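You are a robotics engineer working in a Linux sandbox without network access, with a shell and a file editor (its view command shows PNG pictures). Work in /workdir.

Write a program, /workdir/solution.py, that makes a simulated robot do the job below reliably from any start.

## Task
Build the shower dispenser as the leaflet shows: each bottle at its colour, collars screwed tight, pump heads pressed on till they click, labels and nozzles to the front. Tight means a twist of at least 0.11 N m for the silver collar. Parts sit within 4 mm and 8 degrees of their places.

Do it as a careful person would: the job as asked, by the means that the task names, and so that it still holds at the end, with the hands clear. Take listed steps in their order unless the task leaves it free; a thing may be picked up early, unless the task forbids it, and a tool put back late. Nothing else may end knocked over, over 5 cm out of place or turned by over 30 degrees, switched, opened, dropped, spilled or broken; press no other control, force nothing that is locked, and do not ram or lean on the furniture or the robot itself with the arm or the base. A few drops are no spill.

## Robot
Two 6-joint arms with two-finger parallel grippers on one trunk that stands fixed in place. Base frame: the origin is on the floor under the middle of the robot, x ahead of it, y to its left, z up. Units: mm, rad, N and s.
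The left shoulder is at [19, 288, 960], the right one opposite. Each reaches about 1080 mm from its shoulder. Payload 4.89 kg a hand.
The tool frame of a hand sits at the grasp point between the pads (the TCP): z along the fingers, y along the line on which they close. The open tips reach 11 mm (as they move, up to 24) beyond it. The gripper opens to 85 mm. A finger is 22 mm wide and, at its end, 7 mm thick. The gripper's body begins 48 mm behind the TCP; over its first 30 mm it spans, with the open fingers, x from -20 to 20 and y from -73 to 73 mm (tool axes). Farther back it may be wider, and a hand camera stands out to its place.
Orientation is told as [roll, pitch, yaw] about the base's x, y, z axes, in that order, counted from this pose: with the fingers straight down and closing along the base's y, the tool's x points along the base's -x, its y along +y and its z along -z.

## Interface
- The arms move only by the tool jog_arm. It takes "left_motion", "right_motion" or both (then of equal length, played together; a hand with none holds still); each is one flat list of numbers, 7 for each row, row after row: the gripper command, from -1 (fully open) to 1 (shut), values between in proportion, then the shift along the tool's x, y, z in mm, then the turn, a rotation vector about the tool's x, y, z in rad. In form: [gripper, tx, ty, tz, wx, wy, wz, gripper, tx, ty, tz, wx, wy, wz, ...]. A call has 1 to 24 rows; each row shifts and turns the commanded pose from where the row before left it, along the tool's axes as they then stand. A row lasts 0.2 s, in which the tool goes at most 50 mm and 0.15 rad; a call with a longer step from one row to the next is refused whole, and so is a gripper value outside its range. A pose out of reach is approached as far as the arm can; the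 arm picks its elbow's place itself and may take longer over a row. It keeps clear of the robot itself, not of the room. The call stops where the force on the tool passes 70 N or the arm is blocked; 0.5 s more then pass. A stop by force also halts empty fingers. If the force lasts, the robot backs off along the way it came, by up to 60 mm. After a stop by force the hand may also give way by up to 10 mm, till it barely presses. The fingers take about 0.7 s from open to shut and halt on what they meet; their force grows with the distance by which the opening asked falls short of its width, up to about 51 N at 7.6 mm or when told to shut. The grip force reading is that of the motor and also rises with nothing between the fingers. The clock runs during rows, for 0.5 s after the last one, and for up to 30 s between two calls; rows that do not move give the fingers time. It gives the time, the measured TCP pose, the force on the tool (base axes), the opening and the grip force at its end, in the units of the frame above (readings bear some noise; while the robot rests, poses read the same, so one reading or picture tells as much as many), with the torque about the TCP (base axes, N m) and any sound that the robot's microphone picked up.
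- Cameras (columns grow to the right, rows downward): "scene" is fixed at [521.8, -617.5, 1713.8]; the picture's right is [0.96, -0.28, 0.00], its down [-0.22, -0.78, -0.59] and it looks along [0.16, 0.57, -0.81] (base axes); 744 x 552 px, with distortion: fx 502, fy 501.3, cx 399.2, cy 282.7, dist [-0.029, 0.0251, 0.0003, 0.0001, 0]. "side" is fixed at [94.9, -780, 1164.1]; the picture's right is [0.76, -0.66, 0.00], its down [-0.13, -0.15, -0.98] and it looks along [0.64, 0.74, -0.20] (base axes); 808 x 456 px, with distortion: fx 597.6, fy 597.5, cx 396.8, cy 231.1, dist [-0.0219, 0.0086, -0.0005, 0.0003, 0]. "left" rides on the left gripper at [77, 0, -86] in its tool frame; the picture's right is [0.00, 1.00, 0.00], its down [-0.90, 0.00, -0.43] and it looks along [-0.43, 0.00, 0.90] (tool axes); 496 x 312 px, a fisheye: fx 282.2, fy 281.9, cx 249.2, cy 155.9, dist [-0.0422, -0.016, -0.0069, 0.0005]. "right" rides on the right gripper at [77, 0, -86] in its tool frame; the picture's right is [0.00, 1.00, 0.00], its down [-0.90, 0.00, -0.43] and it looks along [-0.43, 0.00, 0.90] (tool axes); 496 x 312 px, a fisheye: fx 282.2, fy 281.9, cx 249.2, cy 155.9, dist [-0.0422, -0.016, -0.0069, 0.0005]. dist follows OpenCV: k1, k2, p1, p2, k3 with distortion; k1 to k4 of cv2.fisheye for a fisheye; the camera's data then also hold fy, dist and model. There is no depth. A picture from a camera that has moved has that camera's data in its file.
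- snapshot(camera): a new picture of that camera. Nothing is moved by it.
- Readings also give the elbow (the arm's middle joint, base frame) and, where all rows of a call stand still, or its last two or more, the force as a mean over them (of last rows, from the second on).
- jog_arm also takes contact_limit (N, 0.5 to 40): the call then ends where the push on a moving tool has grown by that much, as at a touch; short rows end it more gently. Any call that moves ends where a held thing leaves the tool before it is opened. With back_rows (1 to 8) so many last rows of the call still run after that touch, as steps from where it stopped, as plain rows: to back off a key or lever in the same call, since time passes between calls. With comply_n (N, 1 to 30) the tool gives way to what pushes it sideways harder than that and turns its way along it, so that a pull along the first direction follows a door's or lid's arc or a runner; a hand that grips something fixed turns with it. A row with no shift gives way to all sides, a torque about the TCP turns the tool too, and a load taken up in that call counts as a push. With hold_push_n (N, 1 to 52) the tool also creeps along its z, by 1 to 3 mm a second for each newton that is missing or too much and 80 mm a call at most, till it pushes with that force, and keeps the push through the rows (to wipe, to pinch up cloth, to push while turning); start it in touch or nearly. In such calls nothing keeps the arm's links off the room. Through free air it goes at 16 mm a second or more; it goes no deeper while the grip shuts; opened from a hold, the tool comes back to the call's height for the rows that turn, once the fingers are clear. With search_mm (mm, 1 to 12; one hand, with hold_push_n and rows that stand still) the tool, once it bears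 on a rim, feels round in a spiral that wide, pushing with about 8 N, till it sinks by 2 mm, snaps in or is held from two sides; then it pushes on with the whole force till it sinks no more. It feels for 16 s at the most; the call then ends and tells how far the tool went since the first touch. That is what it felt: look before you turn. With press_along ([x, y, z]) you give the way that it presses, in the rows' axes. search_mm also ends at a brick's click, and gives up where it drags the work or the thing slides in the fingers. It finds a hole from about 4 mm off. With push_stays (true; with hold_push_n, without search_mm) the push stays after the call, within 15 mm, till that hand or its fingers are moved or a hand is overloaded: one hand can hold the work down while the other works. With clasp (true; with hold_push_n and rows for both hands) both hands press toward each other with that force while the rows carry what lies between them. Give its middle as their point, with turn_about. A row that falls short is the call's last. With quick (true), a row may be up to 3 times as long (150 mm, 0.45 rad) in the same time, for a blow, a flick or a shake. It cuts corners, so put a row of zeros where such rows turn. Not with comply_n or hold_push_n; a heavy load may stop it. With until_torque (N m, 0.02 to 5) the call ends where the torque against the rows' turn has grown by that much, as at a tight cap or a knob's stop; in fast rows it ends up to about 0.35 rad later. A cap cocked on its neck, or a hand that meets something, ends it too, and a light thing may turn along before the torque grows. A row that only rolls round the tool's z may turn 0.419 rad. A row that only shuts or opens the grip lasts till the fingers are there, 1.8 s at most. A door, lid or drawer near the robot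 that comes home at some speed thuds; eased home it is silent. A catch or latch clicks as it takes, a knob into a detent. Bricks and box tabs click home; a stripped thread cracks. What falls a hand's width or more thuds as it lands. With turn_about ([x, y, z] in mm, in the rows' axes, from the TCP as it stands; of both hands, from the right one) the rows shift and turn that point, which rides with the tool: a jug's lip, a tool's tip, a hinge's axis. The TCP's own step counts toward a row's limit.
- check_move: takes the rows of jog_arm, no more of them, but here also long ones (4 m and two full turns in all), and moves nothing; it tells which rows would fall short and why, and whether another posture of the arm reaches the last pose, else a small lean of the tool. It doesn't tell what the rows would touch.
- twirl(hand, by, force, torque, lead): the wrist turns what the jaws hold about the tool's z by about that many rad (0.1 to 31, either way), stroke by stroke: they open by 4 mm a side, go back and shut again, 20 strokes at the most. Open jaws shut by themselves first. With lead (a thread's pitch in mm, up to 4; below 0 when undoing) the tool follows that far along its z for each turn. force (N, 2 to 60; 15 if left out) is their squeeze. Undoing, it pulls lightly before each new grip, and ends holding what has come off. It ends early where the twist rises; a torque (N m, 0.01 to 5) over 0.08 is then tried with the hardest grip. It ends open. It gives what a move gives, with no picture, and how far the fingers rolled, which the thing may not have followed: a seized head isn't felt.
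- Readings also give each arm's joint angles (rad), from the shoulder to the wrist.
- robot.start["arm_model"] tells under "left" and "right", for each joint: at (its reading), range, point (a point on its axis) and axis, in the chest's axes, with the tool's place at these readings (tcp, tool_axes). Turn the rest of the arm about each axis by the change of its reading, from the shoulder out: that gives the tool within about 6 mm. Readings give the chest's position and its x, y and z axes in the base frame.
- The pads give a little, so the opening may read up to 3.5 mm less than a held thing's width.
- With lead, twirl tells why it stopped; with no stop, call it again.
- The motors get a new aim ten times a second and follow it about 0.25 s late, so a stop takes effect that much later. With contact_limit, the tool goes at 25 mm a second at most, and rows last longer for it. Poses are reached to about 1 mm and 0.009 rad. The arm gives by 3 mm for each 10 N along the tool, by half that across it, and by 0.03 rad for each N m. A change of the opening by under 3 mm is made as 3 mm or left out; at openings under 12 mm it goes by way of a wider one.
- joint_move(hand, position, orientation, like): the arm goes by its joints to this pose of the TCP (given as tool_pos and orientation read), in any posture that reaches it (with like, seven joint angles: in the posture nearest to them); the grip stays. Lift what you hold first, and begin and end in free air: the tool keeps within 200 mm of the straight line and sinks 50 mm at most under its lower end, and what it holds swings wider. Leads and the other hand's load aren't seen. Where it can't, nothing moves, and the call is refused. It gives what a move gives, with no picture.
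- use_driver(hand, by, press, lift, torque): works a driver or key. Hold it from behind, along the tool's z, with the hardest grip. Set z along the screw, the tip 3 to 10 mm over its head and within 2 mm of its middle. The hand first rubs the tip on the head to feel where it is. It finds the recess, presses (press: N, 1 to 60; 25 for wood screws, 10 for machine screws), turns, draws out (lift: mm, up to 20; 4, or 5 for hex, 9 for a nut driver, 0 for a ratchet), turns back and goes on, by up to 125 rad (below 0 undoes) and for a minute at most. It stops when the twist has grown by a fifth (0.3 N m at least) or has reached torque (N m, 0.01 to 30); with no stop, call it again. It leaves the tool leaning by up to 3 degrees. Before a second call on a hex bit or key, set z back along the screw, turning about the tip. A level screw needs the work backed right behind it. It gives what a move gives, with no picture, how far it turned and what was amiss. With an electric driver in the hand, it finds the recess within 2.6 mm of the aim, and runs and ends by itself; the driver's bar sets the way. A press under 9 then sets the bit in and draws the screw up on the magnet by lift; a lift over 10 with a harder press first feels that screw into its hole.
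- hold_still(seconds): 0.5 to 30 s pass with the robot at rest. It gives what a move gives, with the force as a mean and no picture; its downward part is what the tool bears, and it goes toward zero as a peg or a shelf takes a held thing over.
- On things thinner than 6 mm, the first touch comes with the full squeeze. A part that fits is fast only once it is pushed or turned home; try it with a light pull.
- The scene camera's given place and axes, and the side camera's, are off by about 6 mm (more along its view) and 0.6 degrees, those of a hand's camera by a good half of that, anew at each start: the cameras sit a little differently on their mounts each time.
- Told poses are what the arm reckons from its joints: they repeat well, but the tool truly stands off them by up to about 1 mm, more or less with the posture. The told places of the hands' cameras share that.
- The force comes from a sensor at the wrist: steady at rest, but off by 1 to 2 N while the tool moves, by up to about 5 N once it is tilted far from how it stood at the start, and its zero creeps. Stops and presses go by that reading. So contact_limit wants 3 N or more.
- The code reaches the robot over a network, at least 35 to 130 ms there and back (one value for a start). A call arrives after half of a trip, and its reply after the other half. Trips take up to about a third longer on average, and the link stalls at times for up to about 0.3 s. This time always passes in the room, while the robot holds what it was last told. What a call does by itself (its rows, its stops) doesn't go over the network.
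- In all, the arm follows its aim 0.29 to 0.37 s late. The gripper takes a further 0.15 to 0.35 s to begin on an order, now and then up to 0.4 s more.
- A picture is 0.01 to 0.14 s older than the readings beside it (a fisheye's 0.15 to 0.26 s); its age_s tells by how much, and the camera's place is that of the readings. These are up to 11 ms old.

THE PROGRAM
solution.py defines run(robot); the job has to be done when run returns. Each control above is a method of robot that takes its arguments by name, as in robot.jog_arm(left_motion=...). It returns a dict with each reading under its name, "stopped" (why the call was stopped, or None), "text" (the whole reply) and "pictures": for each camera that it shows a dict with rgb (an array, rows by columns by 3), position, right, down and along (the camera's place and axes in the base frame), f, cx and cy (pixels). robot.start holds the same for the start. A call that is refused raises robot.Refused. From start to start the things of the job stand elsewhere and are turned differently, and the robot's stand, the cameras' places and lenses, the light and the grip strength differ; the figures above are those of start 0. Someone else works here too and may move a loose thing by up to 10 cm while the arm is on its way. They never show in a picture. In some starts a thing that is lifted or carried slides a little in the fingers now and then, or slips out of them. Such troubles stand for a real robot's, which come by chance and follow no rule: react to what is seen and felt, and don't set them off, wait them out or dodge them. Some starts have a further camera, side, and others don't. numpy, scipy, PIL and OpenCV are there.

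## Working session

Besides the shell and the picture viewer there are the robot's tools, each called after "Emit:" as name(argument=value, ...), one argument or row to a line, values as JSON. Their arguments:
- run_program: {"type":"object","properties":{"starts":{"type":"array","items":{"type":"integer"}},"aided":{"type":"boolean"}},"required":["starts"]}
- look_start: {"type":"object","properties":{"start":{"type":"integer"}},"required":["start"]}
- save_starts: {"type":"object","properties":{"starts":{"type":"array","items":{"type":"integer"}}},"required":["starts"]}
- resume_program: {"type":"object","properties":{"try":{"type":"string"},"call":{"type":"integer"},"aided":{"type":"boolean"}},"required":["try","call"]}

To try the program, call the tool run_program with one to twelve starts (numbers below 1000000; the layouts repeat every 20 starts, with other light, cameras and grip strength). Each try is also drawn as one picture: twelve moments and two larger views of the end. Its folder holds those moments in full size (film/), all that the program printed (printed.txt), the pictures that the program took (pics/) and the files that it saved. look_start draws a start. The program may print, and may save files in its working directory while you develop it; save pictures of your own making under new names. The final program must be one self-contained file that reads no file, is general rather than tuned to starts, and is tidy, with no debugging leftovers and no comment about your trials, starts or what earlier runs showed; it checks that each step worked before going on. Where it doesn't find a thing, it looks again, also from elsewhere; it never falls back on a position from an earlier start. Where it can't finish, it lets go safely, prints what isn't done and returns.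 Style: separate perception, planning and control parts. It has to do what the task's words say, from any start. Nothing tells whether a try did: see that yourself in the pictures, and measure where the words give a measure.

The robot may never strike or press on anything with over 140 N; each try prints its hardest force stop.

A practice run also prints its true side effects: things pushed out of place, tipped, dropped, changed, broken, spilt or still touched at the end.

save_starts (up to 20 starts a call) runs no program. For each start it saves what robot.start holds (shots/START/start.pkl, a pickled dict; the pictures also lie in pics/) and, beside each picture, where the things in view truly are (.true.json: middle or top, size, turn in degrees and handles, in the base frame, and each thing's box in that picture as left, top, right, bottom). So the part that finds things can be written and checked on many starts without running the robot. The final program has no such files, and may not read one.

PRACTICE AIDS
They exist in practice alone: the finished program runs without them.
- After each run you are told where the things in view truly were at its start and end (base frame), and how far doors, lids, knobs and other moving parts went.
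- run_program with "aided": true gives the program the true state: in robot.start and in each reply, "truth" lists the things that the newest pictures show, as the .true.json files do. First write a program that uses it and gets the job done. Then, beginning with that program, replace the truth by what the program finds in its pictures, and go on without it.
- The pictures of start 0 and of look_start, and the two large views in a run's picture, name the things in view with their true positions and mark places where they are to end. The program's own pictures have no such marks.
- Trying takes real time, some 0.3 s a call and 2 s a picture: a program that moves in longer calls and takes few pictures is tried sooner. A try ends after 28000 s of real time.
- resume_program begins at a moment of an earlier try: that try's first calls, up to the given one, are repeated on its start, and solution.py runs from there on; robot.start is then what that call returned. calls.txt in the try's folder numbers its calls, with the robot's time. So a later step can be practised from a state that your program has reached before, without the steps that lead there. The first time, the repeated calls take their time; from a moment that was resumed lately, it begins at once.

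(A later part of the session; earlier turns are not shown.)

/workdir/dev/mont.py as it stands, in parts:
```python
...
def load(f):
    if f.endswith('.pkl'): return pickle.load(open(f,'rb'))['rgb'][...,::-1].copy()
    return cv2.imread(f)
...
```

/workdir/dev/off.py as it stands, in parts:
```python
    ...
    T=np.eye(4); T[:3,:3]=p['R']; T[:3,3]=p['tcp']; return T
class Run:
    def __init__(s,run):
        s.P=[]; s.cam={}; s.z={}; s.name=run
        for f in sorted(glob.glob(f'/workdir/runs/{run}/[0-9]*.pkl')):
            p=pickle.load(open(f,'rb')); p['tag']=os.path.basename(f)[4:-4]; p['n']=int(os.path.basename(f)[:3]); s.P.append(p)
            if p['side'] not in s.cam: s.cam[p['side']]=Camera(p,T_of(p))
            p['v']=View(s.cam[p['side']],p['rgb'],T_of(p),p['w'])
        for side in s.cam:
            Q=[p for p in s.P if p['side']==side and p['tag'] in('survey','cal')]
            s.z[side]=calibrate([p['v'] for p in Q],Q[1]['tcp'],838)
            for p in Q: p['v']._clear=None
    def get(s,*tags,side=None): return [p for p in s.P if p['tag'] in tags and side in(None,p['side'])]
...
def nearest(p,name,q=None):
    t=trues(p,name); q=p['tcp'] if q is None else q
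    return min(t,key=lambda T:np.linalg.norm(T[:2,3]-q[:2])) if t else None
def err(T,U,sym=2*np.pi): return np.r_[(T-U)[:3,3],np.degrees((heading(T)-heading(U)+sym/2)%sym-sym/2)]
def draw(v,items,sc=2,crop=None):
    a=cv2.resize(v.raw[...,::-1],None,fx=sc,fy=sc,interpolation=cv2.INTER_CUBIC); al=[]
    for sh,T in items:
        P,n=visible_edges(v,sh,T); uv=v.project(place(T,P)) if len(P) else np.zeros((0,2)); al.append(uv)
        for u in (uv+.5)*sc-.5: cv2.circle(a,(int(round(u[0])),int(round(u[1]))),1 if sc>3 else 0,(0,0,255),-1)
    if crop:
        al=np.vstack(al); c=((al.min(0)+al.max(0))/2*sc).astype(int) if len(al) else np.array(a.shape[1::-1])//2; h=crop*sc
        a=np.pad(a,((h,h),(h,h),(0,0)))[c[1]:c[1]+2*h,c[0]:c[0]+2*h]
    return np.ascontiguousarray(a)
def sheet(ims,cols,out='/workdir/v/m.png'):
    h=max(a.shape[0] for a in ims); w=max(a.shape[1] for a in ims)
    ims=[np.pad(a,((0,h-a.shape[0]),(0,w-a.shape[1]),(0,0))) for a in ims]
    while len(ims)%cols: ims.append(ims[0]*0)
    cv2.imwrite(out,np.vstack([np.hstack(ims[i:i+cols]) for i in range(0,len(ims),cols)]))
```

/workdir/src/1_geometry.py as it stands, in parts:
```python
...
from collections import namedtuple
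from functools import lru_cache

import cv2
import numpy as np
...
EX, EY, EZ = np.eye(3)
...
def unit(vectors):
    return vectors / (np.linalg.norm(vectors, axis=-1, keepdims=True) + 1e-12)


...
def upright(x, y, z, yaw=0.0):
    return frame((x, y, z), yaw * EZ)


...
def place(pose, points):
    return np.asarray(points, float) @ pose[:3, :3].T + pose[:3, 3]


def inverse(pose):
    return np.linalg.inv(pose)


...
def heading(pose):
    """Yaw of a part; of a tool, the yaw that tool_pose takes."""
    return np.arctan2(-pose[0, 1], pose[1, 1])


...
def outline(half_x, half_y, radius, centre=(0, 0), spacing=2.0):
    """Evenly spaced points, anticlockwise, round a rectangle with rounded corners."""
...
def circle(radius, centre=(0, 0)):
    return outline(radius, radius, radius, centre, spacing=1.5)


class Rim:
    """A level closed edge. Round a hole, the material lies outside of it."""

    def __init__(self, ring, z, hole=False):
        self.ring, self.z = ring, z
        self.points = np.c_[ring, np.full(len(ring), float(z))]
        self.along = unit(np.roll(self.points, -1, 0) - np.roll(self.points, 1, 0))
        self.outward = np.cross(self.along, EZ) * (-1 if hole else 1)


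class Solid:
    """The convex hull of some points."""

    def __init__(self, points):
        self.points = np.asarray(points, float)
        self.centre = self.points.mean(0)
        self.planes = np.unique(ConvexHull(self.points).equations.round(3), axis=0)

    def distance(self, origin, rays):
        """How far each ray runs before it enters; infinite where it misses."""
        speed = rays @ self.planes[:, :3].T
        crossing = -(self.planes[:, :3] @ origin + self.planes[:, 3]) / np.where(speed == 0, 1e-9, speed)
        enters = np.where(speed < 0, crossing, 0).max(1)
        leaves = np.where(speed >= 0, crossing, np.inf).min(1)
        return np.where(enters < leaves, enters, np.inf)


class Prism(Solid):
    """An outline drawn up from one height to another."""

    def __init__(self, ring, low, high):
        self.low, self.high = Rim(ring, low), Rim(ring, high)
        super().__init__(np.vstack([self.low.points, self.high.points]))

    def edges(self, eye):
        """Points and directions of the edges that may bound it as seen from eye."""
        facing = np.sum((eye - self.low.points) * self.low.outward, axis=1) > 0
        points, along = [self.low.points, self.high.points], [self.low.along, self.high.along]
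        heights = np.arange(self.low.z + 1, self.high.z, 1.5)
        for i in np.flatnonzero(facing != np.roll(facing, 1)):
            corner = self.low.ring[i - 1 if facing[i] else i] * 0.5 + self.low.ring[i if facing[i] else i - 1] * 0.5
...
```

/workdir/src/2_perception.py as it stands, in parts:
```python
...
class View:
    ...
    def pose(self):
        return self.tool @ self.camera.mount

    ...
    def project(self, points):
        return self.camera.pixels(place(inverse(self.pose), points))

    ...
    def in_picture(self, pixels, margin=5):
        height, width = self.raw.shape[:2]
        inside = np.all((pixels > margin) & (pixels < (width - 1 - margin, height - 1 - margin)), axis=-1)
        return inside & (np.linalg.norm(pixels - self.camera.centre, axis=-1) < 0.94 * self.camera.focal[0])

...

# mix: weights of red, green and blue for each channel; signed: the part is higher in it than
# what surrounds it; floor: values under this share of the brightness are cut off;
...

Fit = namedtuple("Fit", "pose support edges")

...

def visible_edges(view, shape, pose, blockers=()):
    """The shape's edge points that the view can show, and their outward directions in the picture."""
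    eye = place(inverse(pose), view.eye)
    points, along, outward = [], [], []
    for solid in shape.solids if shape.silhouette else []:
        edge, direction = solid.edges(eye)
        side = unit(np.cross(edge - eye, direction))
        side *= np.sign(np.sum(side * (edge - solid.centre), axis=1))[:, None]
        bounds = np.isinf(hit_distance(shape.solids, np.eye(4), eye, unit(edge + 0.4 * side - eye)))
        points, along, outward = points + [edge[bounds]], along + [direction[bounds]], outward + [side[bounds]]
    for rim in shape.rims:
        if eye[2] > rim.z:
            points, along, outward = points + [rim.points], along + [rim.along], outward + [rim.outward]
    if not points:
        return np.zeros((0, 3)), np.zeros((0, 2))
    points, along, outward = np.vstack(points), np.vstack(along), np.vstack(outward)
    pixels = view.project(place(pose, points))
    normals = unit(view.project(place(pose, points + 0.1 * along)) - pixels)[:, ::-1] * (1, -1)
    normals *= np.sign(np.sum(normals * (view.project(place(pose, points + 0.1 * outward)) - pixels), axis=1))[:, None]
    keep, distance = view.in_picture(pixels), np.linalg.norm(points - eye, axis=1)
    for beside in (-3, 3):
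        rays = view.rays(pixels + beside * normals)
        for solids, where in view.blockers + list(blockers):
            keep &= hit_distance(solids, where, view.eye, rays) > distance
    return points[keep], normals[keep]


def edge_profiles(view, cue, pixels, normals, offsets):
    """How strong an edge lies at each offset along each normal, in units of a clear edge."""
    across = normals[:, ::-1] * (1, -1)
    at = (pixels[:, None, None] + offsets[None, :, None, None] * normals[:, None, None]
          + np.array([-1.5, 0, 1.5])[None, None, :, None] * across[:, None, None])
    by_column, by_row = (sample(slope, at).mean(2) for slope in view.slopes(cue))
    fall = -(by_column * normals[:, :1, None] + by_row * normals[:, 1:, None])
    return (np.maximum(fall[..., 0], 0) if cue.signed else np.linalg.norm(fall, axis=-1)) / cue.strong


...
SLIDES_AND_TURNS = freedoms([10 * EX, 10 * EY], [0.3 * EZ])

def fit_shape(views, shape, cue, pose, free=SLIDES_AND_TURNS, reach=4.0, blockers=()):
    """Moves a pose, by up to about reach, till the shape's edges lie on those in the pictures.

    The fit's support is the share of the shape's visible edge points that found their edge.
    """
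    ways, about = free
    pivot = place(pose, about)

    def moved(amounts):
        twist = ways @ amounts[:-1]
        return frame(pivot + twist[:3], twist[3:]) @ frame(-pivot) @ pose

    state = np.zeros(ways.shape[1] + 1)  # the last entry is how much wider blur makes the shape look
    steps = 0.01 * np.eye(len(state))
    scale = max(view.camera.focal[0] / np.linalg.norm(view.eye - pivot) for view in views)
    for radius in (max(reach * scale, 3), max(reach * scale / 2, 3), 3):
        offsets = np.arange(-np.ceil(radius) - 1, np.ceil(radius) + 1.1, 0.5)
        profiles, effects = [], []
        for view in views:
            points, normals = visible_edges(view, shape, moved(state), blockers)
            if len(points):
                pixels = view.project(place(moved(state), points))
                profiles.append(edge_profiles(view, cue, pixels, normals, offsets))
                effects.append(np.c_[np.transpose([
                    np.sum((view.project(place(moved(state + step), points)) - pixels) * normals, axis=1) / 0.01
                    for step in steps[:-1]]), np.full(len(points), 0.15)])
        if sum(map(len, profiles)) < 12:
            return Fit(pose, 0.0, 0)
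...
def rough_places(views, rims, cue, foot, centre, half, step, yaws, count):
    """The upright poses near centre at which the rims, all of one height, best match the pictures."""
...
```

View /workdir/v/m.png

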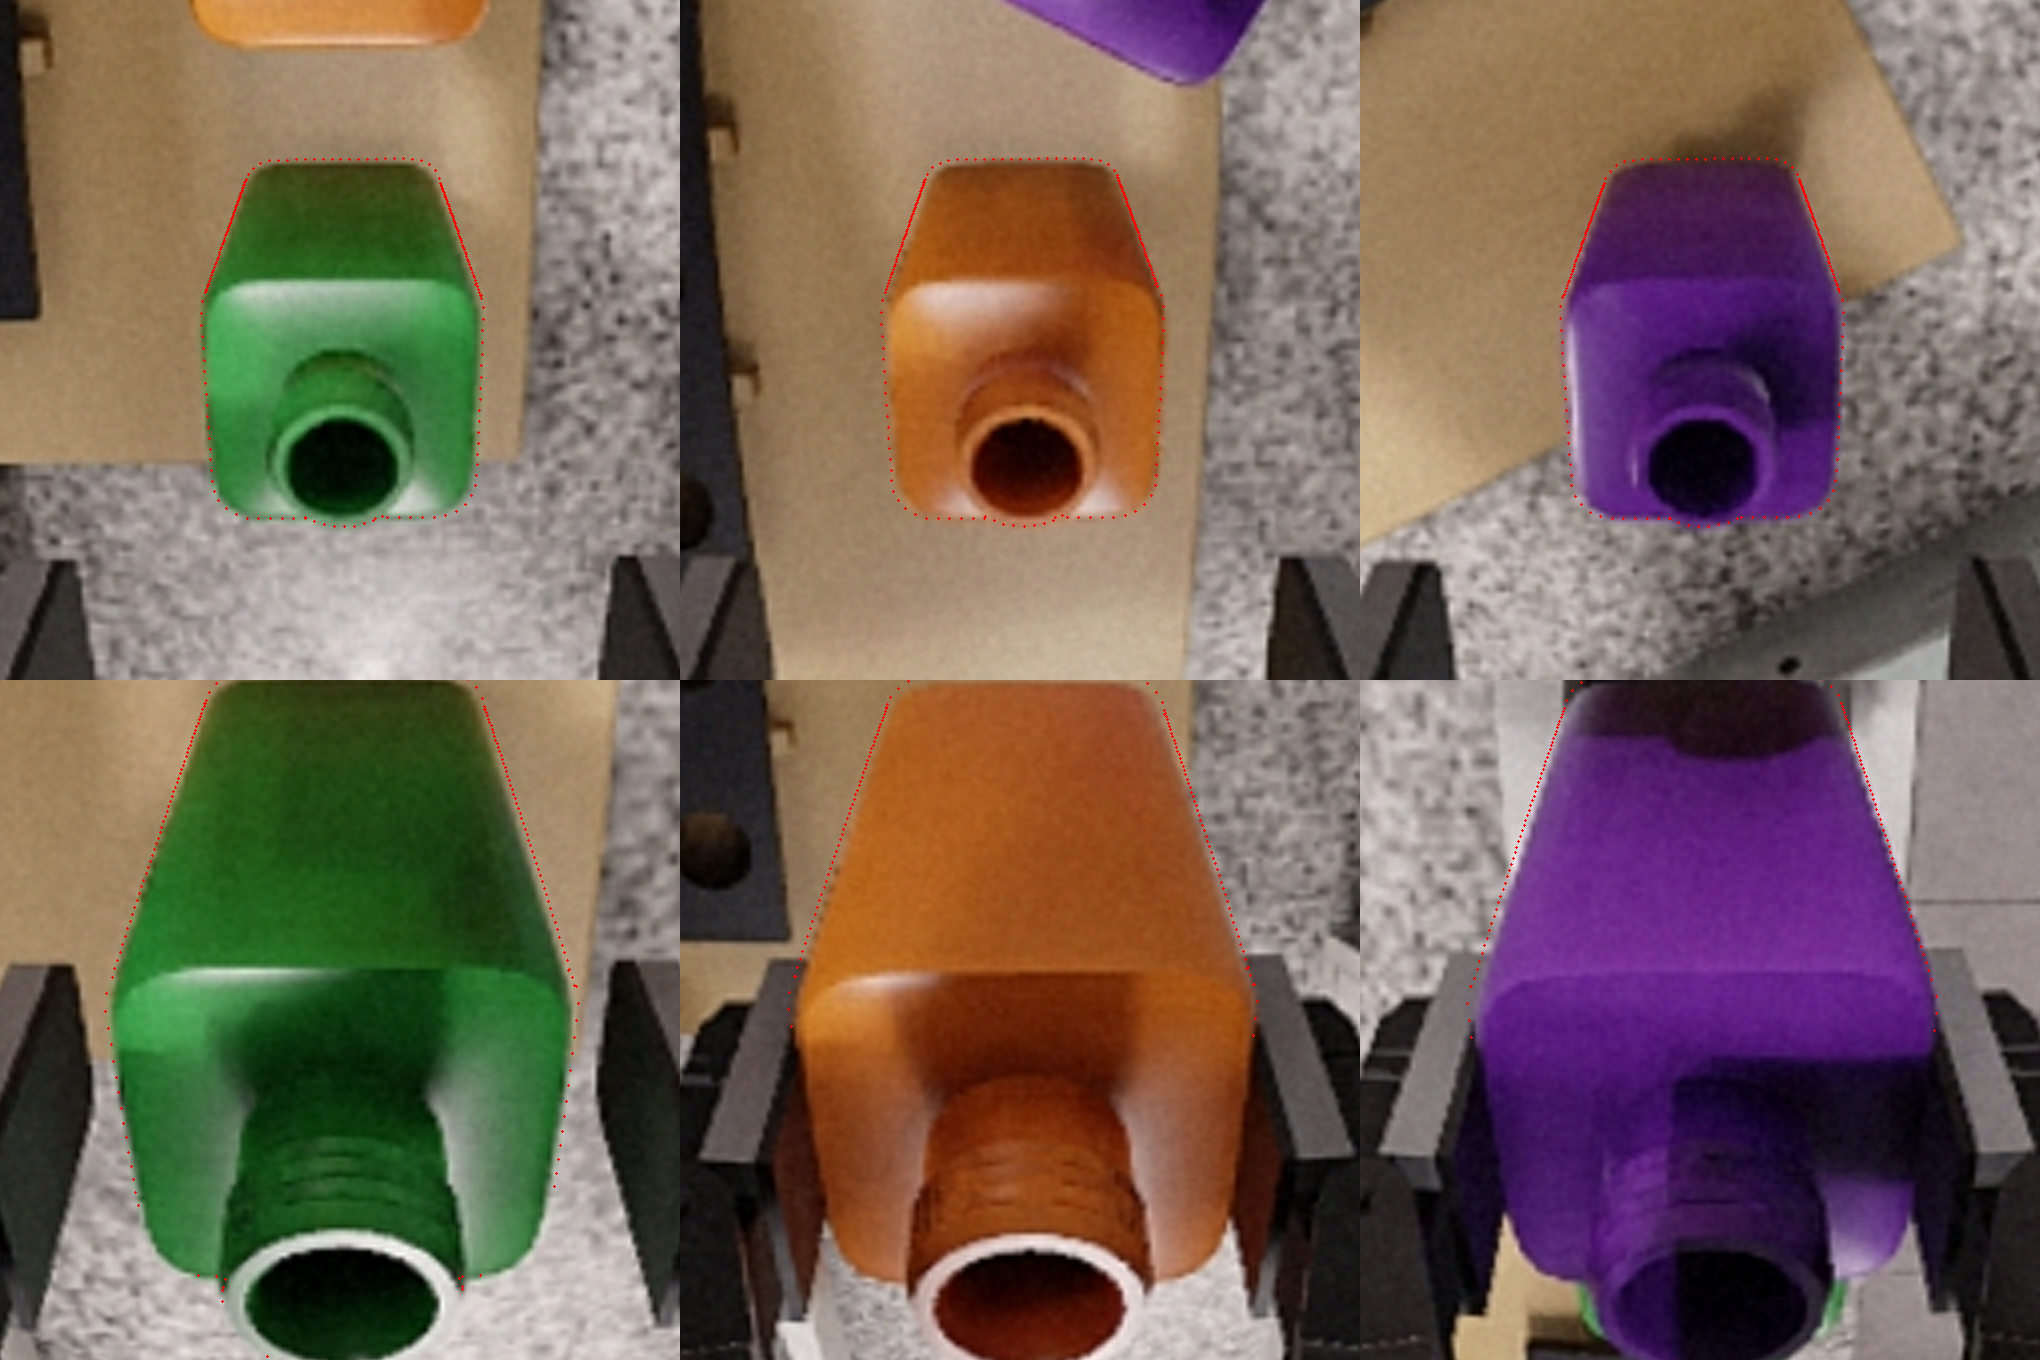

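```bash
cd /workdir && grep -rhoE "the commanded pose now.{0,220}" runs/*/printed.txt | cut -c1-230 | head -2; head -c 1500 runs/006_start22/calls.txt; python - <<'E'
import pickle
st=pickle.load(open('/workdir/shots/3/start.pkl','rb'))
print({k:(v if k not in('pictures','text') else '...') for k,v in st.items()})
print({k:v for k,v in st['pictures']['left'].items() if k!='rgb'})
E
```

```text
the commanded pose now lies on the row's line, as far along as the tool got {'stopped in row 5 (right hand)': "the force on the tool changed by as much as was asked; the commanded pose now lies on the row's line, as far along as t
the commanded pose now lies on the row's line, as far along as the tool got {'stopped in row 10 (left hand)': "the force on the tool changed by as much as was asked; the commanded pose now lies on the row's line, as far along as t
1 1.7 s jog_arm
2 3.7 s jog_arm
3 3.8 s snapshot
4 3.9 s snapshot
5 5.7 s jog_arm
6 8.0 s jog_arm
7 8.1 s snapshot
8 11.6 s jog_arm
9 11.8 s snapshot
10 15.5 s jog_arm
11 15.6 s snapshot
12 19.3 s jog_arm
13 19.4 s snapshot
14 22.4 s jog_arm
15 24.9 s jog_arm
16 28.6 s jog_arm
17 28.7 s snapshot
18 32.3 s jog_arm
19 32.4 s snapshot
20 36.1 s jog_arm
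21 36.2 s snapshot
22 40.0 s jog_arm
23 40.0 s snapshot
24 43.0 s jog_arm
25 43.9 s jog_arm
26 44.8 s jog_arm
27 48.4 s jog_arm
28 49.9 s jog_arm
29 50.0 s snapshot
30 52.3 s jog_arm
31 52.4 s snapshot
32 55.0 s jog_arm
33 55.1 s snapshot
34 56.7 s jog_arm
35 56.8 s snapshot
36 57.9 s jog_arm
37 59.2 s jog_arm
38 61.0 s jog_arm
39 61.1 s snapshot
40 63.0 s jog_arm
41 64.3 s jog_arm
42 66.3 s jog_arm
43 66.5 s snapshot
44 70.2 s jog_arm
45 70.4 s snapshot
46 73.5 s jog_arm
47 75.8 s jog_arm
48 75.9 s snapshot
49 78.7 s jog_arm
50 78.8 s snapshot
51 82.7 s jog_arm
52 82.8 s snapshot
53 84.2 s jog_arm
54 85.1 s jog_arm
55 87.2 s jog_arm
56 88.8 s jog_arm
57 88.9 s snapshot
58 91.1 s jog_arm
59 91.2 s snapshot
60 93.2 s jog_arm
61 93.2 s snapshot
62 95.2 s jog_arm
63 95.3 s snapshot
64 97.6 s jog_arm
65 97.8 s snapshot
66 99.3 s jog_arm
67 101.5 s jog_arm
68 101.6 s snapshot
69 104.2 s jog_arm
70 105.5 s jog_arm
71 107.5 s jog_arm
72 107.6 s snapshot
73 109.1 s jog_arm
74 110.1 s jog_arm
75 112.4 s jog_arm
76 114.0 s jog_arm
77 114.1 s snapshot
78 116.2 s jog_arm
79 116.3 s snapshot
80 118.3 s jog_arm
81 118.4 s snapshot
82 120.5 s jo{'stopped': None, 'text': '...', 't': 0.0, 'left_tool_pos': [573.1, 260.0, 1150.1], 'left_orientation': [0.0, 0.0, 0.0], 'left_wrist_force': [0.0, 0.0, 0.0], 'left_moment': [0.0, 0.0, 0.0], 'left_grip_width': 85.2, 'left_gripper_force': 0.0, 'left_joint angles': [0.051, 0.068, 0.0, 1.484, 1.55, 1.571, 0.051], 'left_elbow': [88.1, 411.9, 1384.0], 'right_tool_pos': [525.9, -193.3, 1109.8], 'right_orientation': [0.0, -0.002, 0.0], 'right_wrist_force': [0.0, 0.0, 0.0], 'right_moment': [0.0, 0.0, 0.0], 'right_grip_width': 85.2, 'right_gripper_force': 0.0, 'right_joint angles': [0.192, 0.023, 0.0, 1.632, 1.656, 1.571, 0.192], 'right_elbow': [68.0, -411.1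, 1385.0], 'chest position': [-0.1, -0.1, 959.9], 'chest axes': [[1.0, -0.0002, 0.0], [0.0002, 1.0, 0.0], [0.0, 0.0, 1.0]], 'pictures': '...', 'arm_model': {'left': {'at': [0.05027, 0.0672, 0.0, 1.48283, 1.54933, 1.57097, 0.05079], 'range': [[-2.96706, 2.96706], [-1.65806, 1.95477], [0.0, 0.0], [0.03491, 2.86234], [-1.15192, 4.76475], [-2.96706, 2.96706], [-3.05433, 3.05433]], 'point': [[60.0, 420.0, 0.0], [53.1, 282.2, 0.0], [53.1, 282.2, 0.0], [88.2, 411.6, 424.0], [479.6, 391.9, 432.2], [473.2, 265.1, 432.2], [573.0, 260.1, 332.1]], 'axis': [[0.0, 0.0, -1.0], [0.0502, 0.9987, 0.0], [0.0, 0.0, 0.0], [0.0502, 0.9987, 0.0], [-0.0502, -0.9987, 0.0], [0.9987, -0.0502, -0.0007], [0.0007, -0.0003, 1.0]], 'slides': [False, False, False, False, False, False, False], 'tcp': [572.9, 260.1, 190.0], 'tool_axes': [[-1.0, -0.0007, 0.0007], [-0.0007, 1.0, 0.0003], [-0.0007, 0.0003, -1.0]]}, 'right': {'at': [0.19164, 0.02269, 0.0, 1.63276, 1.65649, 1.5708, 0.19146], 'range': [[-2.96706, 2.96706], [-1.65806, 1.95477], [0.0, 0.0], [0.03491, 2.86234], [-1.15192, 4.76475], [-2.96706, 2.96706], [-3.05433, 3.05433]], 'point': [[60.0, -420.0, 0.0], [33.7, -284.5, 0.0], [33.7, -284.5, 0.0], [68.1, -411.3, 424.9], [451.6, -336.9, 391.8], [427.4, -212.3, 391.8], [525.7, -193.2, 291.9]], 'axis': [[0.0, 0.0, 1.0], [-0.1904, 0.9817, 0.0], [0.0, 0.0, 0.0], [-0.1904, 0.9817, 0.0], [0.1904, -0.9817, 0.0], [-0.9817, -0.1904, -0.0012], [0.0012, 0.0002, -1.0]], 'slides': [False, False, False, False, False, False, False], 'tcp': [525.8, -193.2, 149.9], 'tool_axes': [[-1.0, -0.0001, -0.0012], [-0.0001, 1.0, 0.0002], [0.0012, 0.0002, -1.0]]}}}
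{'position': array([ 496.5,  260.4, 1236.4]), 'right': array([-0.001,  1.   , -0.   ]), 'down': array([9.034e-01, 9.000e-04, 4.287e-01]), 'along': array([ 4.287e-01,  3.000e-04, -9.034e-01]), 'f': 282.2, 'cx': 249.2, 'cy': 155.9, 'fy': 281.9, 'dist': array([-0.0422, -0.016 , -0.0069,  0.0005]), 'model': 'fisheye', 'age_s': 0.202}
```

```bash
cd /workdir && cat > /tmp/t.py <<'E'
exec(open('/workdir/dev/off.py').read())
ims=[]
for run,i in (('006_start38',0),('006_start22',1),('006_start34',2)):
  r=Run(run)
  for tag in ('pump_look','pump_open','pump_lift','pump_hover','stem'):
    p=r.get(tag)[i]; T=nearest(p,'white pump'); v=p['v']
    c=v.project(place(T,[0,0,95 if tag in('pump_look','stem') else 70])).astype(int); h=66 if tag not in('pump_look','stem') else 33; sc=3 if h==66 else 6
    a=np.pad(v.raw[...,::-1],((h,h),(h,h),(0,0)))[c[1]:c[1]+2*h,c[0]:c[0]+2*h]
    ims.append(cv2.resize(a,None,fx=sc,fy=sc,interpolation=cv2.INTER_CUBIC))
sheet(ims,5)
E
python /tmp/t.py
```

```text
(no output)
```

View /workdir/v/m.png

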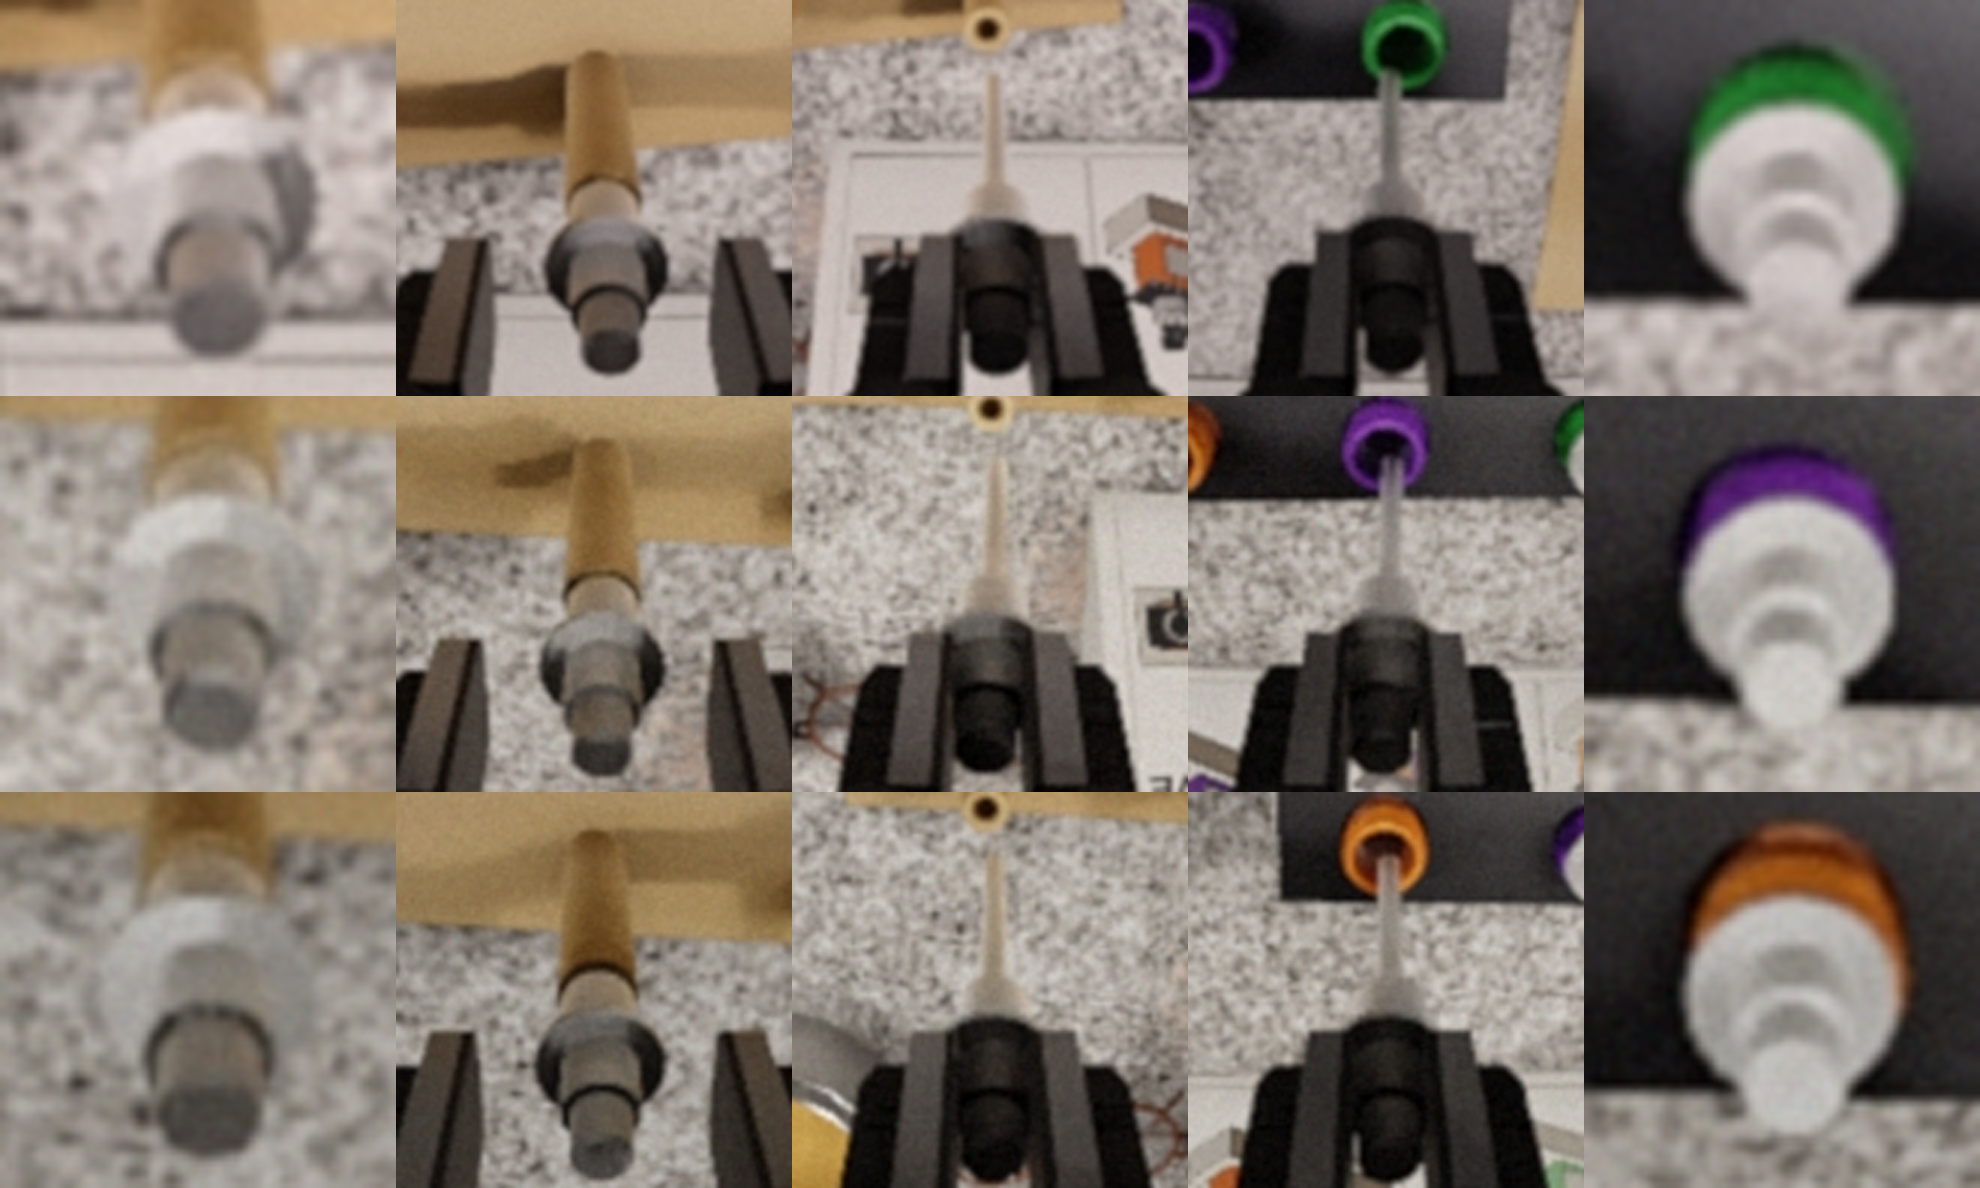

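```bash
cd /workdir && python - <<'E'
import re
g=open('src/1_geometry.py').read()
head=g[:g.index('class Rim:')]
body='''class Rim:
    """A level closed edge. Round a hole, the material lies outside of it."""

    def __init__(self, ring, z, hole=False):
        self.ring, self.z = ring, z
        self.points = np.c_[ring, np.full(len(ring), float(z))]
        self.along = unit(np.roll(self.points, -1, 0) - np.roll(self.points, 1, 0))
        self.outward = np.cross(self.along, EZ) * (-1 if hole else 1)

    def edges(self, eye):
        """Its points with their directions along and outward; none if it faces away from eye."""
        count = len(self.points) if eye[2] > self.z else 0
        return self.points[:count], self.along[:count], self.outward[:count]


class Solid:
    """The convex hull of some points."""

    def __init__(self, points):
        self.points = np.asarray(points, float)
        self.centre = self.points.mean(0)
        self.planes = np.unique(ConvexHull(self.points).equations.round(3), axis=0)

    def distance(self, origin, rays):
        """How far each ray runs before it enters; infinite where it misses."""
        speed = rays @ self.planes[:, :3].T
        crossing = -(self.planes[:, :3] @ origin + self.planes[:, 3]) / np.where(speed == 0, 1e-9, speed)
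        enters = np.where(speed < 0, crossing, 0).max(1)
        leaves = np.where(speed >= 0, crossing, np.inf).min(1)
        return np.where(enters < leaves, enters, np.inf)

    def gap(self, points):
        """About how far each point lies outside; below zero inside."""
        return (points @ self.planes[:, :3].T + self.planes[:, 3]).max(1)


class Prism(Solid):
    """An outline drawn up from one height to another."""

    def __init__(self, ring, low, high):
        self.low, self.high = Rim(ring, low), Rim(ring, high)
        super().__init__(np.vstack([self.low.points, self.high.points]))

    def contours(self, eye):
        """Points and directions of the edges that may bound it as seen from eye."""
        ring = self.low.ring
        facing = np.sum((eye - self.low.points) * self.low.outward, axis=1) > 0
        points, along = [self.low.points, self.high.points], [self.low.along, self.high.along]
        heights = np.arange(self.low.z + 1, self.high.z, 2.0)
        for i in np.flatnonzero(facing != np.roll(facing, 1)):
            points.append(np.c_[np.tile((ring[i - 1] + ring[i]) / 2, (len(heights), 1)), heights])
            along.append(np.tile(EZ, (len(heights), 1)))
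        return np.vstack(points), np.vstack(along)


def hit_distance(solids, pose, origin, rays):
    """How far each ray runs before it meets one of the solids at this pose."""
    origin, rays = place(inverse(pose), origin), rays @ pose[:3, :3]
    return np.min([solid.distance(origin, rays) for solid in solids], axis=0)


class Silhouette:
    """The boundary of some prisms against what lies behind them."""

    def __init__(self, prisms):
        self.prisms = prisms

    def edges(self, eye):
        """Its points as seen from eye, with their directions along and outward."""
        pieces = []
        for prism in self.prisms:
            points, along = prism.contours(eye)
            outward = unit(np.cross(points - eye, along))
            outward *= np.sign(np.sum(outward * (points - prism.centre), axis=1))[:, None]
            bounds = np.isinf(hit_distance(self.prisms, np.eye(4), eye, unit(points + 0.4 * outward - eye)))
            pieces.append((points[bounds], along[bounds], outward[bounds]))
        return tuple(np.vstack(piece) for piece in zip(*pieces))


# ======================================================================================
# The gripper
# ======================================================================================

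FULLY_OPEN = 85.0


def tip_reach(opening):
    """How far the finger tips stand beyond the TCP; they swing on 57 mm links."""
    return 57.0 * np.sqrt(1 - (opening / 114.0 - 0.096) ** 2) - 32.7


@lru_cache(maxsize=None)
def finger_solids(opening):
    """Both fingers in the tool frame, at a whole number of mm of opening."""
    half, tip = opening / 2, tip_reach(opening)
    pad = [(x, half + y, z) for x in (-11.5, 11.5) for y, z in ((0, tip), (7.5, tip), (0, tip - 40), (16, tip - 24))]
    link = [(x * w, half + y, tip - z) for x in (-1, 1)
            for w, y, z in ((14, 6, 17), (14, 18, 24), (19, 36, 42), (19, 3, 42), (20, 75 - half, 70), (20, -half, 70))]
    return [Solid(np.array(points) * (1, side, 1)) for side in (-1, 1) for points in (pad, link)]


# ======================================================================================
# The parts: their sizes and looks
# ======================================================================================

# What sets a thing off in a picture. mix: weights of red, green and blue for each channel;
# signed: the thing is higher in it than what surrounds it; floor: values under this share
# of the brightness are cut off; strong: the contrast per pixel of a clear edge.
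Cue = namedtuple("Cue", "mix signed floor strong")

BRIGHT = Cue(((1 / 3, 1 / 3, 1 / 3),), True, None, 0.04)
DARK = Cue(((-1 / 3, -1 / 3, -1 / 3),), True, None, 0.12)
WOOD = Cue(((1, 0, -1),), True, None, 0.05)
NOT_WOOD = Cue(((-1, 0, 1),), True, None, 0.05)
ANY_EDGE = Cue(((1 / 3, 1 / 3, 1 / 3), (1, 0, -1), (-0.5, 1, -0.5)), False, None, 0.08)
COLOURS = {"green": Cue(((-1, 1, 0),), True, 0.0, 0.1),
           "purple": Cue(((0, -1, 1),), True, 0.0, 0.1),
           "orange": Cue(((1, -1.2, 0),), True, 0.1, 0.08)}

PITCH = 60.0
BOARD_HEIGHT, CADDY_HEIGHT, POCKET_FLOOR = 8.0, 38.0, 10.0
SHOULDER, NECK_TOP = 85.0, 106.0
PLATE_THICKNESS, RAIL_HEIGHT = 5.0, 9.0
PUMP_FLANGE, PUMP_TOP = 90.5, 114.5
COLLAR_HEIGHT, HEAD_HEIGHT = 18.0, 20.0
HOLDER_TOP, PUMP_IN_HOLDER = 80.0, 10.5
HOLDERS = [(x, 62.0) for x in (-80.0, 0.0, 80.0)]

# solids: its body; marks: pairs of edges and the cue that shows them; width: between the
# pads; hold: how high above its foot the finger tips take it.
Kind = namedtuple("Kind", "name solids marks width hold")

_board = [Prism(outline(135, 85, 1, spacing=6), 0, BOARD_HEIGHT)]
_holders = [Prism(circle(7.3, at), BOARD_HEIGHT, HOLDER_TOP) for at in HOLDERS]
_caddy = [Prism(outline(97.5, 36, 1, spacing=4), 0, CADDY_HEIGHT)]
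_pockets = [Rim(outline(23.7, 23.7, 8, (k * PITCH, 0), 3), CADDY_HEIGHT, hole=True) for k in (-1, 0, 1)]
_bottle = [Prism(outline(22.4, 22.4, 7), 2, SHOULDER - 2), Prism(circle(10.4), SHOULDER - 2, NECK_TOP)]
_mouth = Rim(circle(8), NECK_TOP, hole=True)
_plate = [Prism(outline(90, 20, 0.5, spacing=3), 0, PLATE_THICKNESS)]
_plate_holes = [Rim(circle(12, (k * PITCH, 0)), PLATE_THICKNESS, hole=True) for k in (-1, 0, 1)]
_pump = [Prism(circle(2.3), 0, 68), Prism(circle(6.4), 68, PUMP_FLANGE),
         Prism(circle(10.4), PUMP_FLANGE, PUMP_FLANGE + 2), Prism(circle(6), PUMP_FLANGE + 2, PUMP_TOP - 10),
         Prism(circle(4.5), PUMP_TOP - 10, PUMP_TOP)]
_collar = [Prism(circle(15.8), 0, COLLAR_HEIGHT - 1)]
_collar_top = [Rim(circle(15.2), COLLAR_HEIGHT), Rim(circle(6.6), COLLAR_HEIGHT, hole=True)]
_head = [Prism(circle(10.3), 0, 10), Prism(circle(11.3), 10, HEAD_HEIGHT - 1.5),
         Prism(outline(3.5, 13.5, 1, (0, -21), 1.5), 13, 19)]

BOARD = Kind("board", _board, [(Silhouette(_board), WOOD)], None, None)
CADDY = Kind("caddy", _caddy, [(rim, BRIGHT) for rim in [_caddy[0].high] + _pockets], 72.0, 14.5)
BOTTLES = {colour: Kind(colour + " bottle", _bottle, [(Silhouette(_bottle), cue), (_mouth, BRIGHT)], 45.0, 62.0)
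           for colour, cue in COLOURS.items()}
PLATE = Kind("lock plate", _plate, [(edges, ANY_EDGE) for edges in [Silhouette(_plate)] + _plate_holes], 40.0, -1.4)
PUMP = Kind("pump", _pump, [(Silhouette(_pump), ANY_EDGE)], 12.0, 95.0)
COLLAR = Kind("collar", _collar, [(rim, NOT_WOOD) for rim in _collar_top], 32.0, 2.7)
HEAD = Kind("pump head", _head, [(Silhouette(_head), DARK)], 22.6, 3.0)
'''
open('src/1_geometry.py','w').write(head+body)
p=open('src/2_perception.py').read()
a=p.index('# mix: weights of red'); b=p.index('Fit = namedtuple')
p=p[:a]+p[b:]
a=p.index('def visible_edges'); b=p.index('def edge_profiles')
p=p[:a]+'''def visible_edges(view, edges, pose, blockers=()):
    """The edge points that the view can show, and their outward directions in the picture."""
    eye = place(inverse(pose), view.eye)
    points, along, outward = edges.edges(eye)
    pixels = view.project(place(pose, points))
    normals = unit(view.project(place(pose, points + 0.1 * along)) - pixels)[:, ::-1] * (1, -1)
    normals *= np.sign(np.sum(normals * (view.project(place(pose, points + 0.1 * outward)) - pixels), axis=1))[:, None]
    keep, distance = view.in_picture(pixels), np.linalg.norm(points - eye, axis=1)
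    for beside in (-3, 3):
        rays = view.rays(pixels + beside * normals)
        for solids, where in view.blockers + list(blockers):
            keep &= hit_distance(solids, where, view.eye, rays) > distance
    return points[keep], normals[keep]


'''+p[b:]
p=p.replace('''def fit_shape(views, shape, cue, pose, free=SLIDES_AND_TURNS, reach=4.0, blockers=()):
    """Moves a pose, by up to about reach, till the shape's edges lie on those in the pictures.

    The fit's support is the share of the shape's visible edge points that found their edge.''','''def fit_marks(views, marks, pose, free=SLIDES_AND_TURNS, reach=4.0, blockers=()):
    """Moves a pose, by up to about reach, till the marks lie on the edges in the pictures.

    The fit's support is the share of the marks' visible points that found their edge.''')
p=p.replace('''        for view in views:
            points, normals = visible_edges(view, shape, moved(state), blockers)''','''        for view, (edges, cue) in product(views, marks):
            points, normals = visible_edges(view, edges, moved(state), blockers)''')
p=p.replace("how much wider blur makes the shape look","how much wider blur makes the thing look")
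open('src/2_perception.py','w').write(p)
g=open('src/1_geometry.py').read().replace("from functools import lru_cache\n","from functools import lru_cache\nfrom itertools import product\n")
open('src/1_geometry.py','w').write(g)
o=open('dev/off.py').read()
o=o.replace('''    for sh,T in items:
        P,n=visible_edges(v,sh,T); uv''','''    for sh,T in [(e,T) for k,T in items for e,_ in (k.marks if hasattr(k,'marks') else k)]:
        P,n=visible_edges(v,sh,T); uv''')
o=o.replace("class Run:\n    def __init__(s,run):","class Run:\n    def __init__(s,run):")
open('dev/off.py','w').write(o)
E
cat > /tmp/t.py <<'E'
exec(open('/workdir/dev/off.py').read())
rng=np.random.default_rng(0)
for run in ('006_start22','006_start34','006_start38'):
    r=Run(run); c=np.mean(list(r.z.values()))
    for col in COLOURS:
        out=[]
        for tag in ('look','open'):
            p=r.get(col+'_'+tag)[0]; T=nearest(p,col); T0=T@upright(*rng.uniform(-2,2,2),0,rng.uniform(-.05,.05))
            f=fit_marks([p['v']],BOTTLES[col].marks,T0); out.append(f'{tag} {err(f.pose,T)[[0,1,3]]} {f.support:.2f}')
        print(run,col,*out)
    # rough searches
    for side in ('left','right'):
        vs=[p['v'] for p in r.get('survey','cal',side=side)]
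        t=time.time(); ps=rough_places(vs[:2],[BOARD.solids[0].high],WOOD,c,(650,0),(250,620),4,np.radians(np.arange(-120,-59,4)),3)
        fs=[fit_marks(vs[:2],BOARD.marks,q,reach=8) for q in ps]; print(side,'boards',[(f.pose[:2,3].round(),round(np.degrees(heading(f.pose))),round(f.support,2),f.edges) for f in fs],round(time.time()-t,2))
        p=r.get('cal',side=side)[0]; T=nearest(p,'caddy')
        t=time.time(); ps=rough_places(vs[1:],[e for e,_ in CADDY.marks],BRIGHT,c,T[:2,3]+30,(200,260),2,np.radians(np.arange(0,180,4)),3)
        fs=[fit_marks(vs[1:],CADDY.marks,q) for q in ps]; print('   caddy',[(err(f.pose,T,np.pi)[[0,1,3]].round(1),round(f.support,2)) for f in fs],round(time.time()-t,2))
E
python /tmp/t.py
```

```text
006_start22 green look [-0.03 -1.31  0.62] 0.65 open [ 0.04 -1.54  0.62] 0.65
006_start22 purple look [ 0.69 -0.77 -1.42] 0.79 open [ 0.57 -0.84 -2.23] 0.73
006_start22 orange look [ 0.15 -0.87  1.1 ] 0.75 open [ 0.4  -0.44  1.94] 0.73
left boards [(array([630., 354.]), -84, np.float64(0.75), 267), (array([ 640., -217.]), -92, np.float64(0.88), 204), (array([645., -92.]), -92, np.float64(0.4), 307)] 0.16
   caddy [(array([-0.1,  0.3, -0.1]), np.float64(0.92)), (array([ 2.1, 60.2, -0.2]), np.float64(0.7)), (array([ -2.3, -59.6,  -0. ]), np.float64(0.69))] 0.57
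right boards [(array([ 640., -217.]), -92, np.float64(0.92), 263), (array([630., 356.]), -84, np.float64(0.69), 149), (array([ 637., -294.]), -92, np.float64(0.47), 236)] 0.16
   caddy [(array([-0. ,  0.5, -0.2]), np.float64(0.94)), (array([ -2.2, -59.7,  -0.1]), np.float64(0.68)), (array([ 2.3, 60.6, -0.2]), np.float64(0.71))] 0.57
006_start34 green look [0.09 0.53 0.73] 0.62 open [0.81 0.38 1.49] 0.60
006_start34 purple look [-0.08  0.5   1.84] 0.71 open [0.36 0.12 2.6 ] 0.69
006_start34 orange look [0.15 0.76 1.11] 0.77 open [0.87 0.46 3.23] 0.69
left boards [(array([ 688., -303.]), -93, np.float64(0.91), 194), (array([689., 275.]), -94, np.float64(0.78), 289), (array([ 693., -215.]), -93, np.float64(0.41), 255)] 0.15
   caddy [(array([ 0.6,  1.3, -0.1]), np.float64(0.97)), (array([-40.6, -42.6,  -0.2]), np.float64(0.71)), (array([41.7, 45.1, -0.2]), np.float64(0.76))] 0.53
right boards [(array([ 687., -304.]), -93, np.float64(0.91), 260), (array([690., 274.]), -94, np.float64(0.76), 208), (array([ 683., -389.]), -93, np.float64(0.47), 230)] 0.15
   caddy [(array([ 0.7, -0.5, -0.4]), np.float64(0.96)), (array([41.9, 43.1, -0.4]), np.float64(0.75)), (array([-40.6, -44.2,  -0.4]), np.float64(0.71))] 0.52
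006_start38 green look [-0.31 -1.42  0.34] 0.65 open [-0.09 -1.04 -0.3 ] 0.50
006_start38 purple look [ 1.13 -0.37  0.71] 0.76 open [ 1.13 -0.39 -0.1 ] 0.68
006_start38 orange look [ 0.36 -1.28  0.27] 0.71 open [ 0.7  -0.98  1.12] 0.72
left boards [(array([736., 396.]), -92, np.float64(0.78), 285), (array([ 735., -147.]), -85, np.float64(0.87), 224), (array([728., -65.]), -85, np.float64(0.38), 250)] 0.14
   caddy [(array([-0.4,  0.4,  0.2]), np.float64(0.88)), (array([-10. ,  59.6,   0.2]), np.float64(0.68)), (array([  9.2, -58.8,   0.3]), np.float64(0.68))] 0.47
right boards [(array([ 736., -147.]), -85, np.float64(0.84), 265), (array([735., 398.]), -92, np.float64(0.71), 193), (array([728., -62.]), -85, np.float64(0.34), 277)] 0.13
   caddy [(array([-0.1,  1.1,  0.3]), np.float64(0.94)), (array([-9.9, 60.5,  0.3]), np.float64(0.7)), (array([  9.6, -58.3,   0.3]), np.float64(0.67))] 0.46
```

```bash
cd /workdir && cat > /tmp/t.py <<'E'
exec(open('/workdir/dev/off.py').read())
# mean edge offset (mm, outward) of each piece of the bottle at its true pose
acc={}
for run in ('006_start22','006_start34','006_start38'):
    r=Run(run)
    for col in COLOURS:
        for tag in ('look','open'):
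            p=r.get(col+'_'+tag)[0]; T=nearest(p,col); v=p['v']; eye=place(inverse(T),v.eye); d=unit(eye[:2])
            for mi,(e,cue) in enumerate(BOTTLES[col].marks):
                P,n=visible_edges(v,e,T); px=v.project(place(T,P)); off=np.arange(-5,5.1,.25)
                pr=edge_profiles(v,cue,px,n,off); sc=v.camera.focal[0]/np.linalg.norm(P-eye,axis=1)
                u=P[:,:2]@d
                if mi==0: groups={'foot':(P[:,2]<3)&(u>18),'side':(P[:,2]>3)&(P[:,2]<80),'sh_side':(abs(P[:,2]-83)<.1)&(abs(u)<15),'sh_far':(abs(P[:,2]-83)<.1)&(u<-19),'neck':P[:,2]>100}
                else: groups={'m_near':u>5,'m_far':u<-5,'m_side':abs(u)<4}
                for k,m in groups.items():
                    if m.sum()>2: q=pr[m].mean(0); acc.setdefault((k,tag),[]).append((off[q.argmax()]/sc[m].mean(),q.max()))
for k,a in sorted(acc.items()): a=np.array(a); print(k,'med %.2f'%np.median(a[:,0]),a[:,0].round(1),'str',a[:,1].round(1))
E
python /tmp/t.py
```

```text
('foot', 'look') med -1.38 [-2.5 -1.4 -1.4 -1.1  0.2  0.7 -2.9 -1.6 -1.6] str [0.4 1.6 1.1 0.4 1.5 1.3 0.4 1.  1.1]
('foot', 'open') med -0.63 [-1.9 -0.8 -0.5  0.   0.6  0.9 -1.9 -1.1 -0.6] str [0.6 1.7 1.3 0.4 1.5 1.5 0.4 1.1 1.3]
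('m_far', 'look') med 0.00 [ 0.  -0.3  0.   1.   0.3  1.2 -0.4 -0.6 -0.4] str [7.5 5.9 5.2 8.  6.4 6.  8.7 6.4 6.3]
('m_far', 'open') med -0.37 [-0.5 -1.5 -0.1  0.4  0.3  0.4 -0.4 -0.6 -0.5] str [ 9.6  4.1  7.6  9.9  4.5  8.3 11.7  6.   8.7]
('m_near', 'look') med 0.44 [ 0.4  0.7  0.4 -0.7 -0.3 -0.7  0.6  0.8  0.7] str [11.3  9.3 10.2 10.7  9.6  9.5 12.6 10.7 11.3]
('m_near', 'open') med 0.25 [ 0.6  0.3  0.1 -0.4 -0.4 -0.4  0.2  0.4  0.4] str [14.1  6.5 12.8 12.   8.7 11.1 15.8  6.4 12.6]
('m_side', 'look') med 0.15 [0.2 0.3 0.2 0.1 0.3 0.1 0.1 0.3 0.3] str [9.3 7.  7.5 8.5 7.4 6.3 9.8 7.4 6.8]
('m_side', 'open') med -0.18 [ 0.  -1.8  0.  -0.8 -0.2 -0.9 -0.1 -1.7  0.6] str [ 9.   4.   6.9  5.5  4.   4.3 10.9  4.3  4.8]
('neck', 'look') med -1.18 [-0.5  0.2 -1.9 -1.6 -1.2 -3.  -0.1  0.3 -1.5] str [0.9 1.6 1.7 0.8 1.6 1.7 0.8 2.  1.9]
('neck', 'open') med -1.37 [-1.4  0.  -1.8 -1.8 -0.4 -1.8 -1.6  0.3 -1.3] str [0.3 1.3 1.5 0.2 2.1 1.2 0.3 1.3 1.2]
('sh_far', 'look') med -1.03 [-0.7 -0.7 -1.6 -1.5 -1.  -2.6 -0.2  0.  -1.4] str [0.7 1.7 0.4 0.8 2.1 0.4 0.6 1.9 0.5]
('sh_far', 'open') med -0.35 [-0.1 -0.7 -0.6 -1.1  0.2 -0.1] str [1.2 0.9 1.7 0.9 0.8 0.6]
('sh_side', 'look') med -0.65 [-0.7 -0.7 -0.5 -0.7 -0.5 -0.5 -0.7 -0.7 -0.5] str [1.9 1.3 1.2 1.9 2.  1.4 1.9 1.3 1. ]
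('sh_side', 'open') med -0.54 [-0.6 -0.9 -0.5 -0.5 -0.4 -0.4 -0.6 -0.8  0. ] str [1.5 1.2 1.3 1.  1.6 0.8 1.5 0.9 0.8]
('side', 'look') med -1.14 [-1.2 -1.2 -0.8 -0.8 -0.8 -0.2 -1.3 -1.3 -1.1] str [1.2 1.8 1.2 1.2 1.5 1.5 1.1 1.5 1.2]
('side', 'open') med -0.78 [-1.  -0.8 -0.6 -0.6 -0.5 -0.2 -1.1 -1.  -1.2] str [1.1 1.8 1.3 1.2 1.6 1.4 1.  1.4 0.9]
```

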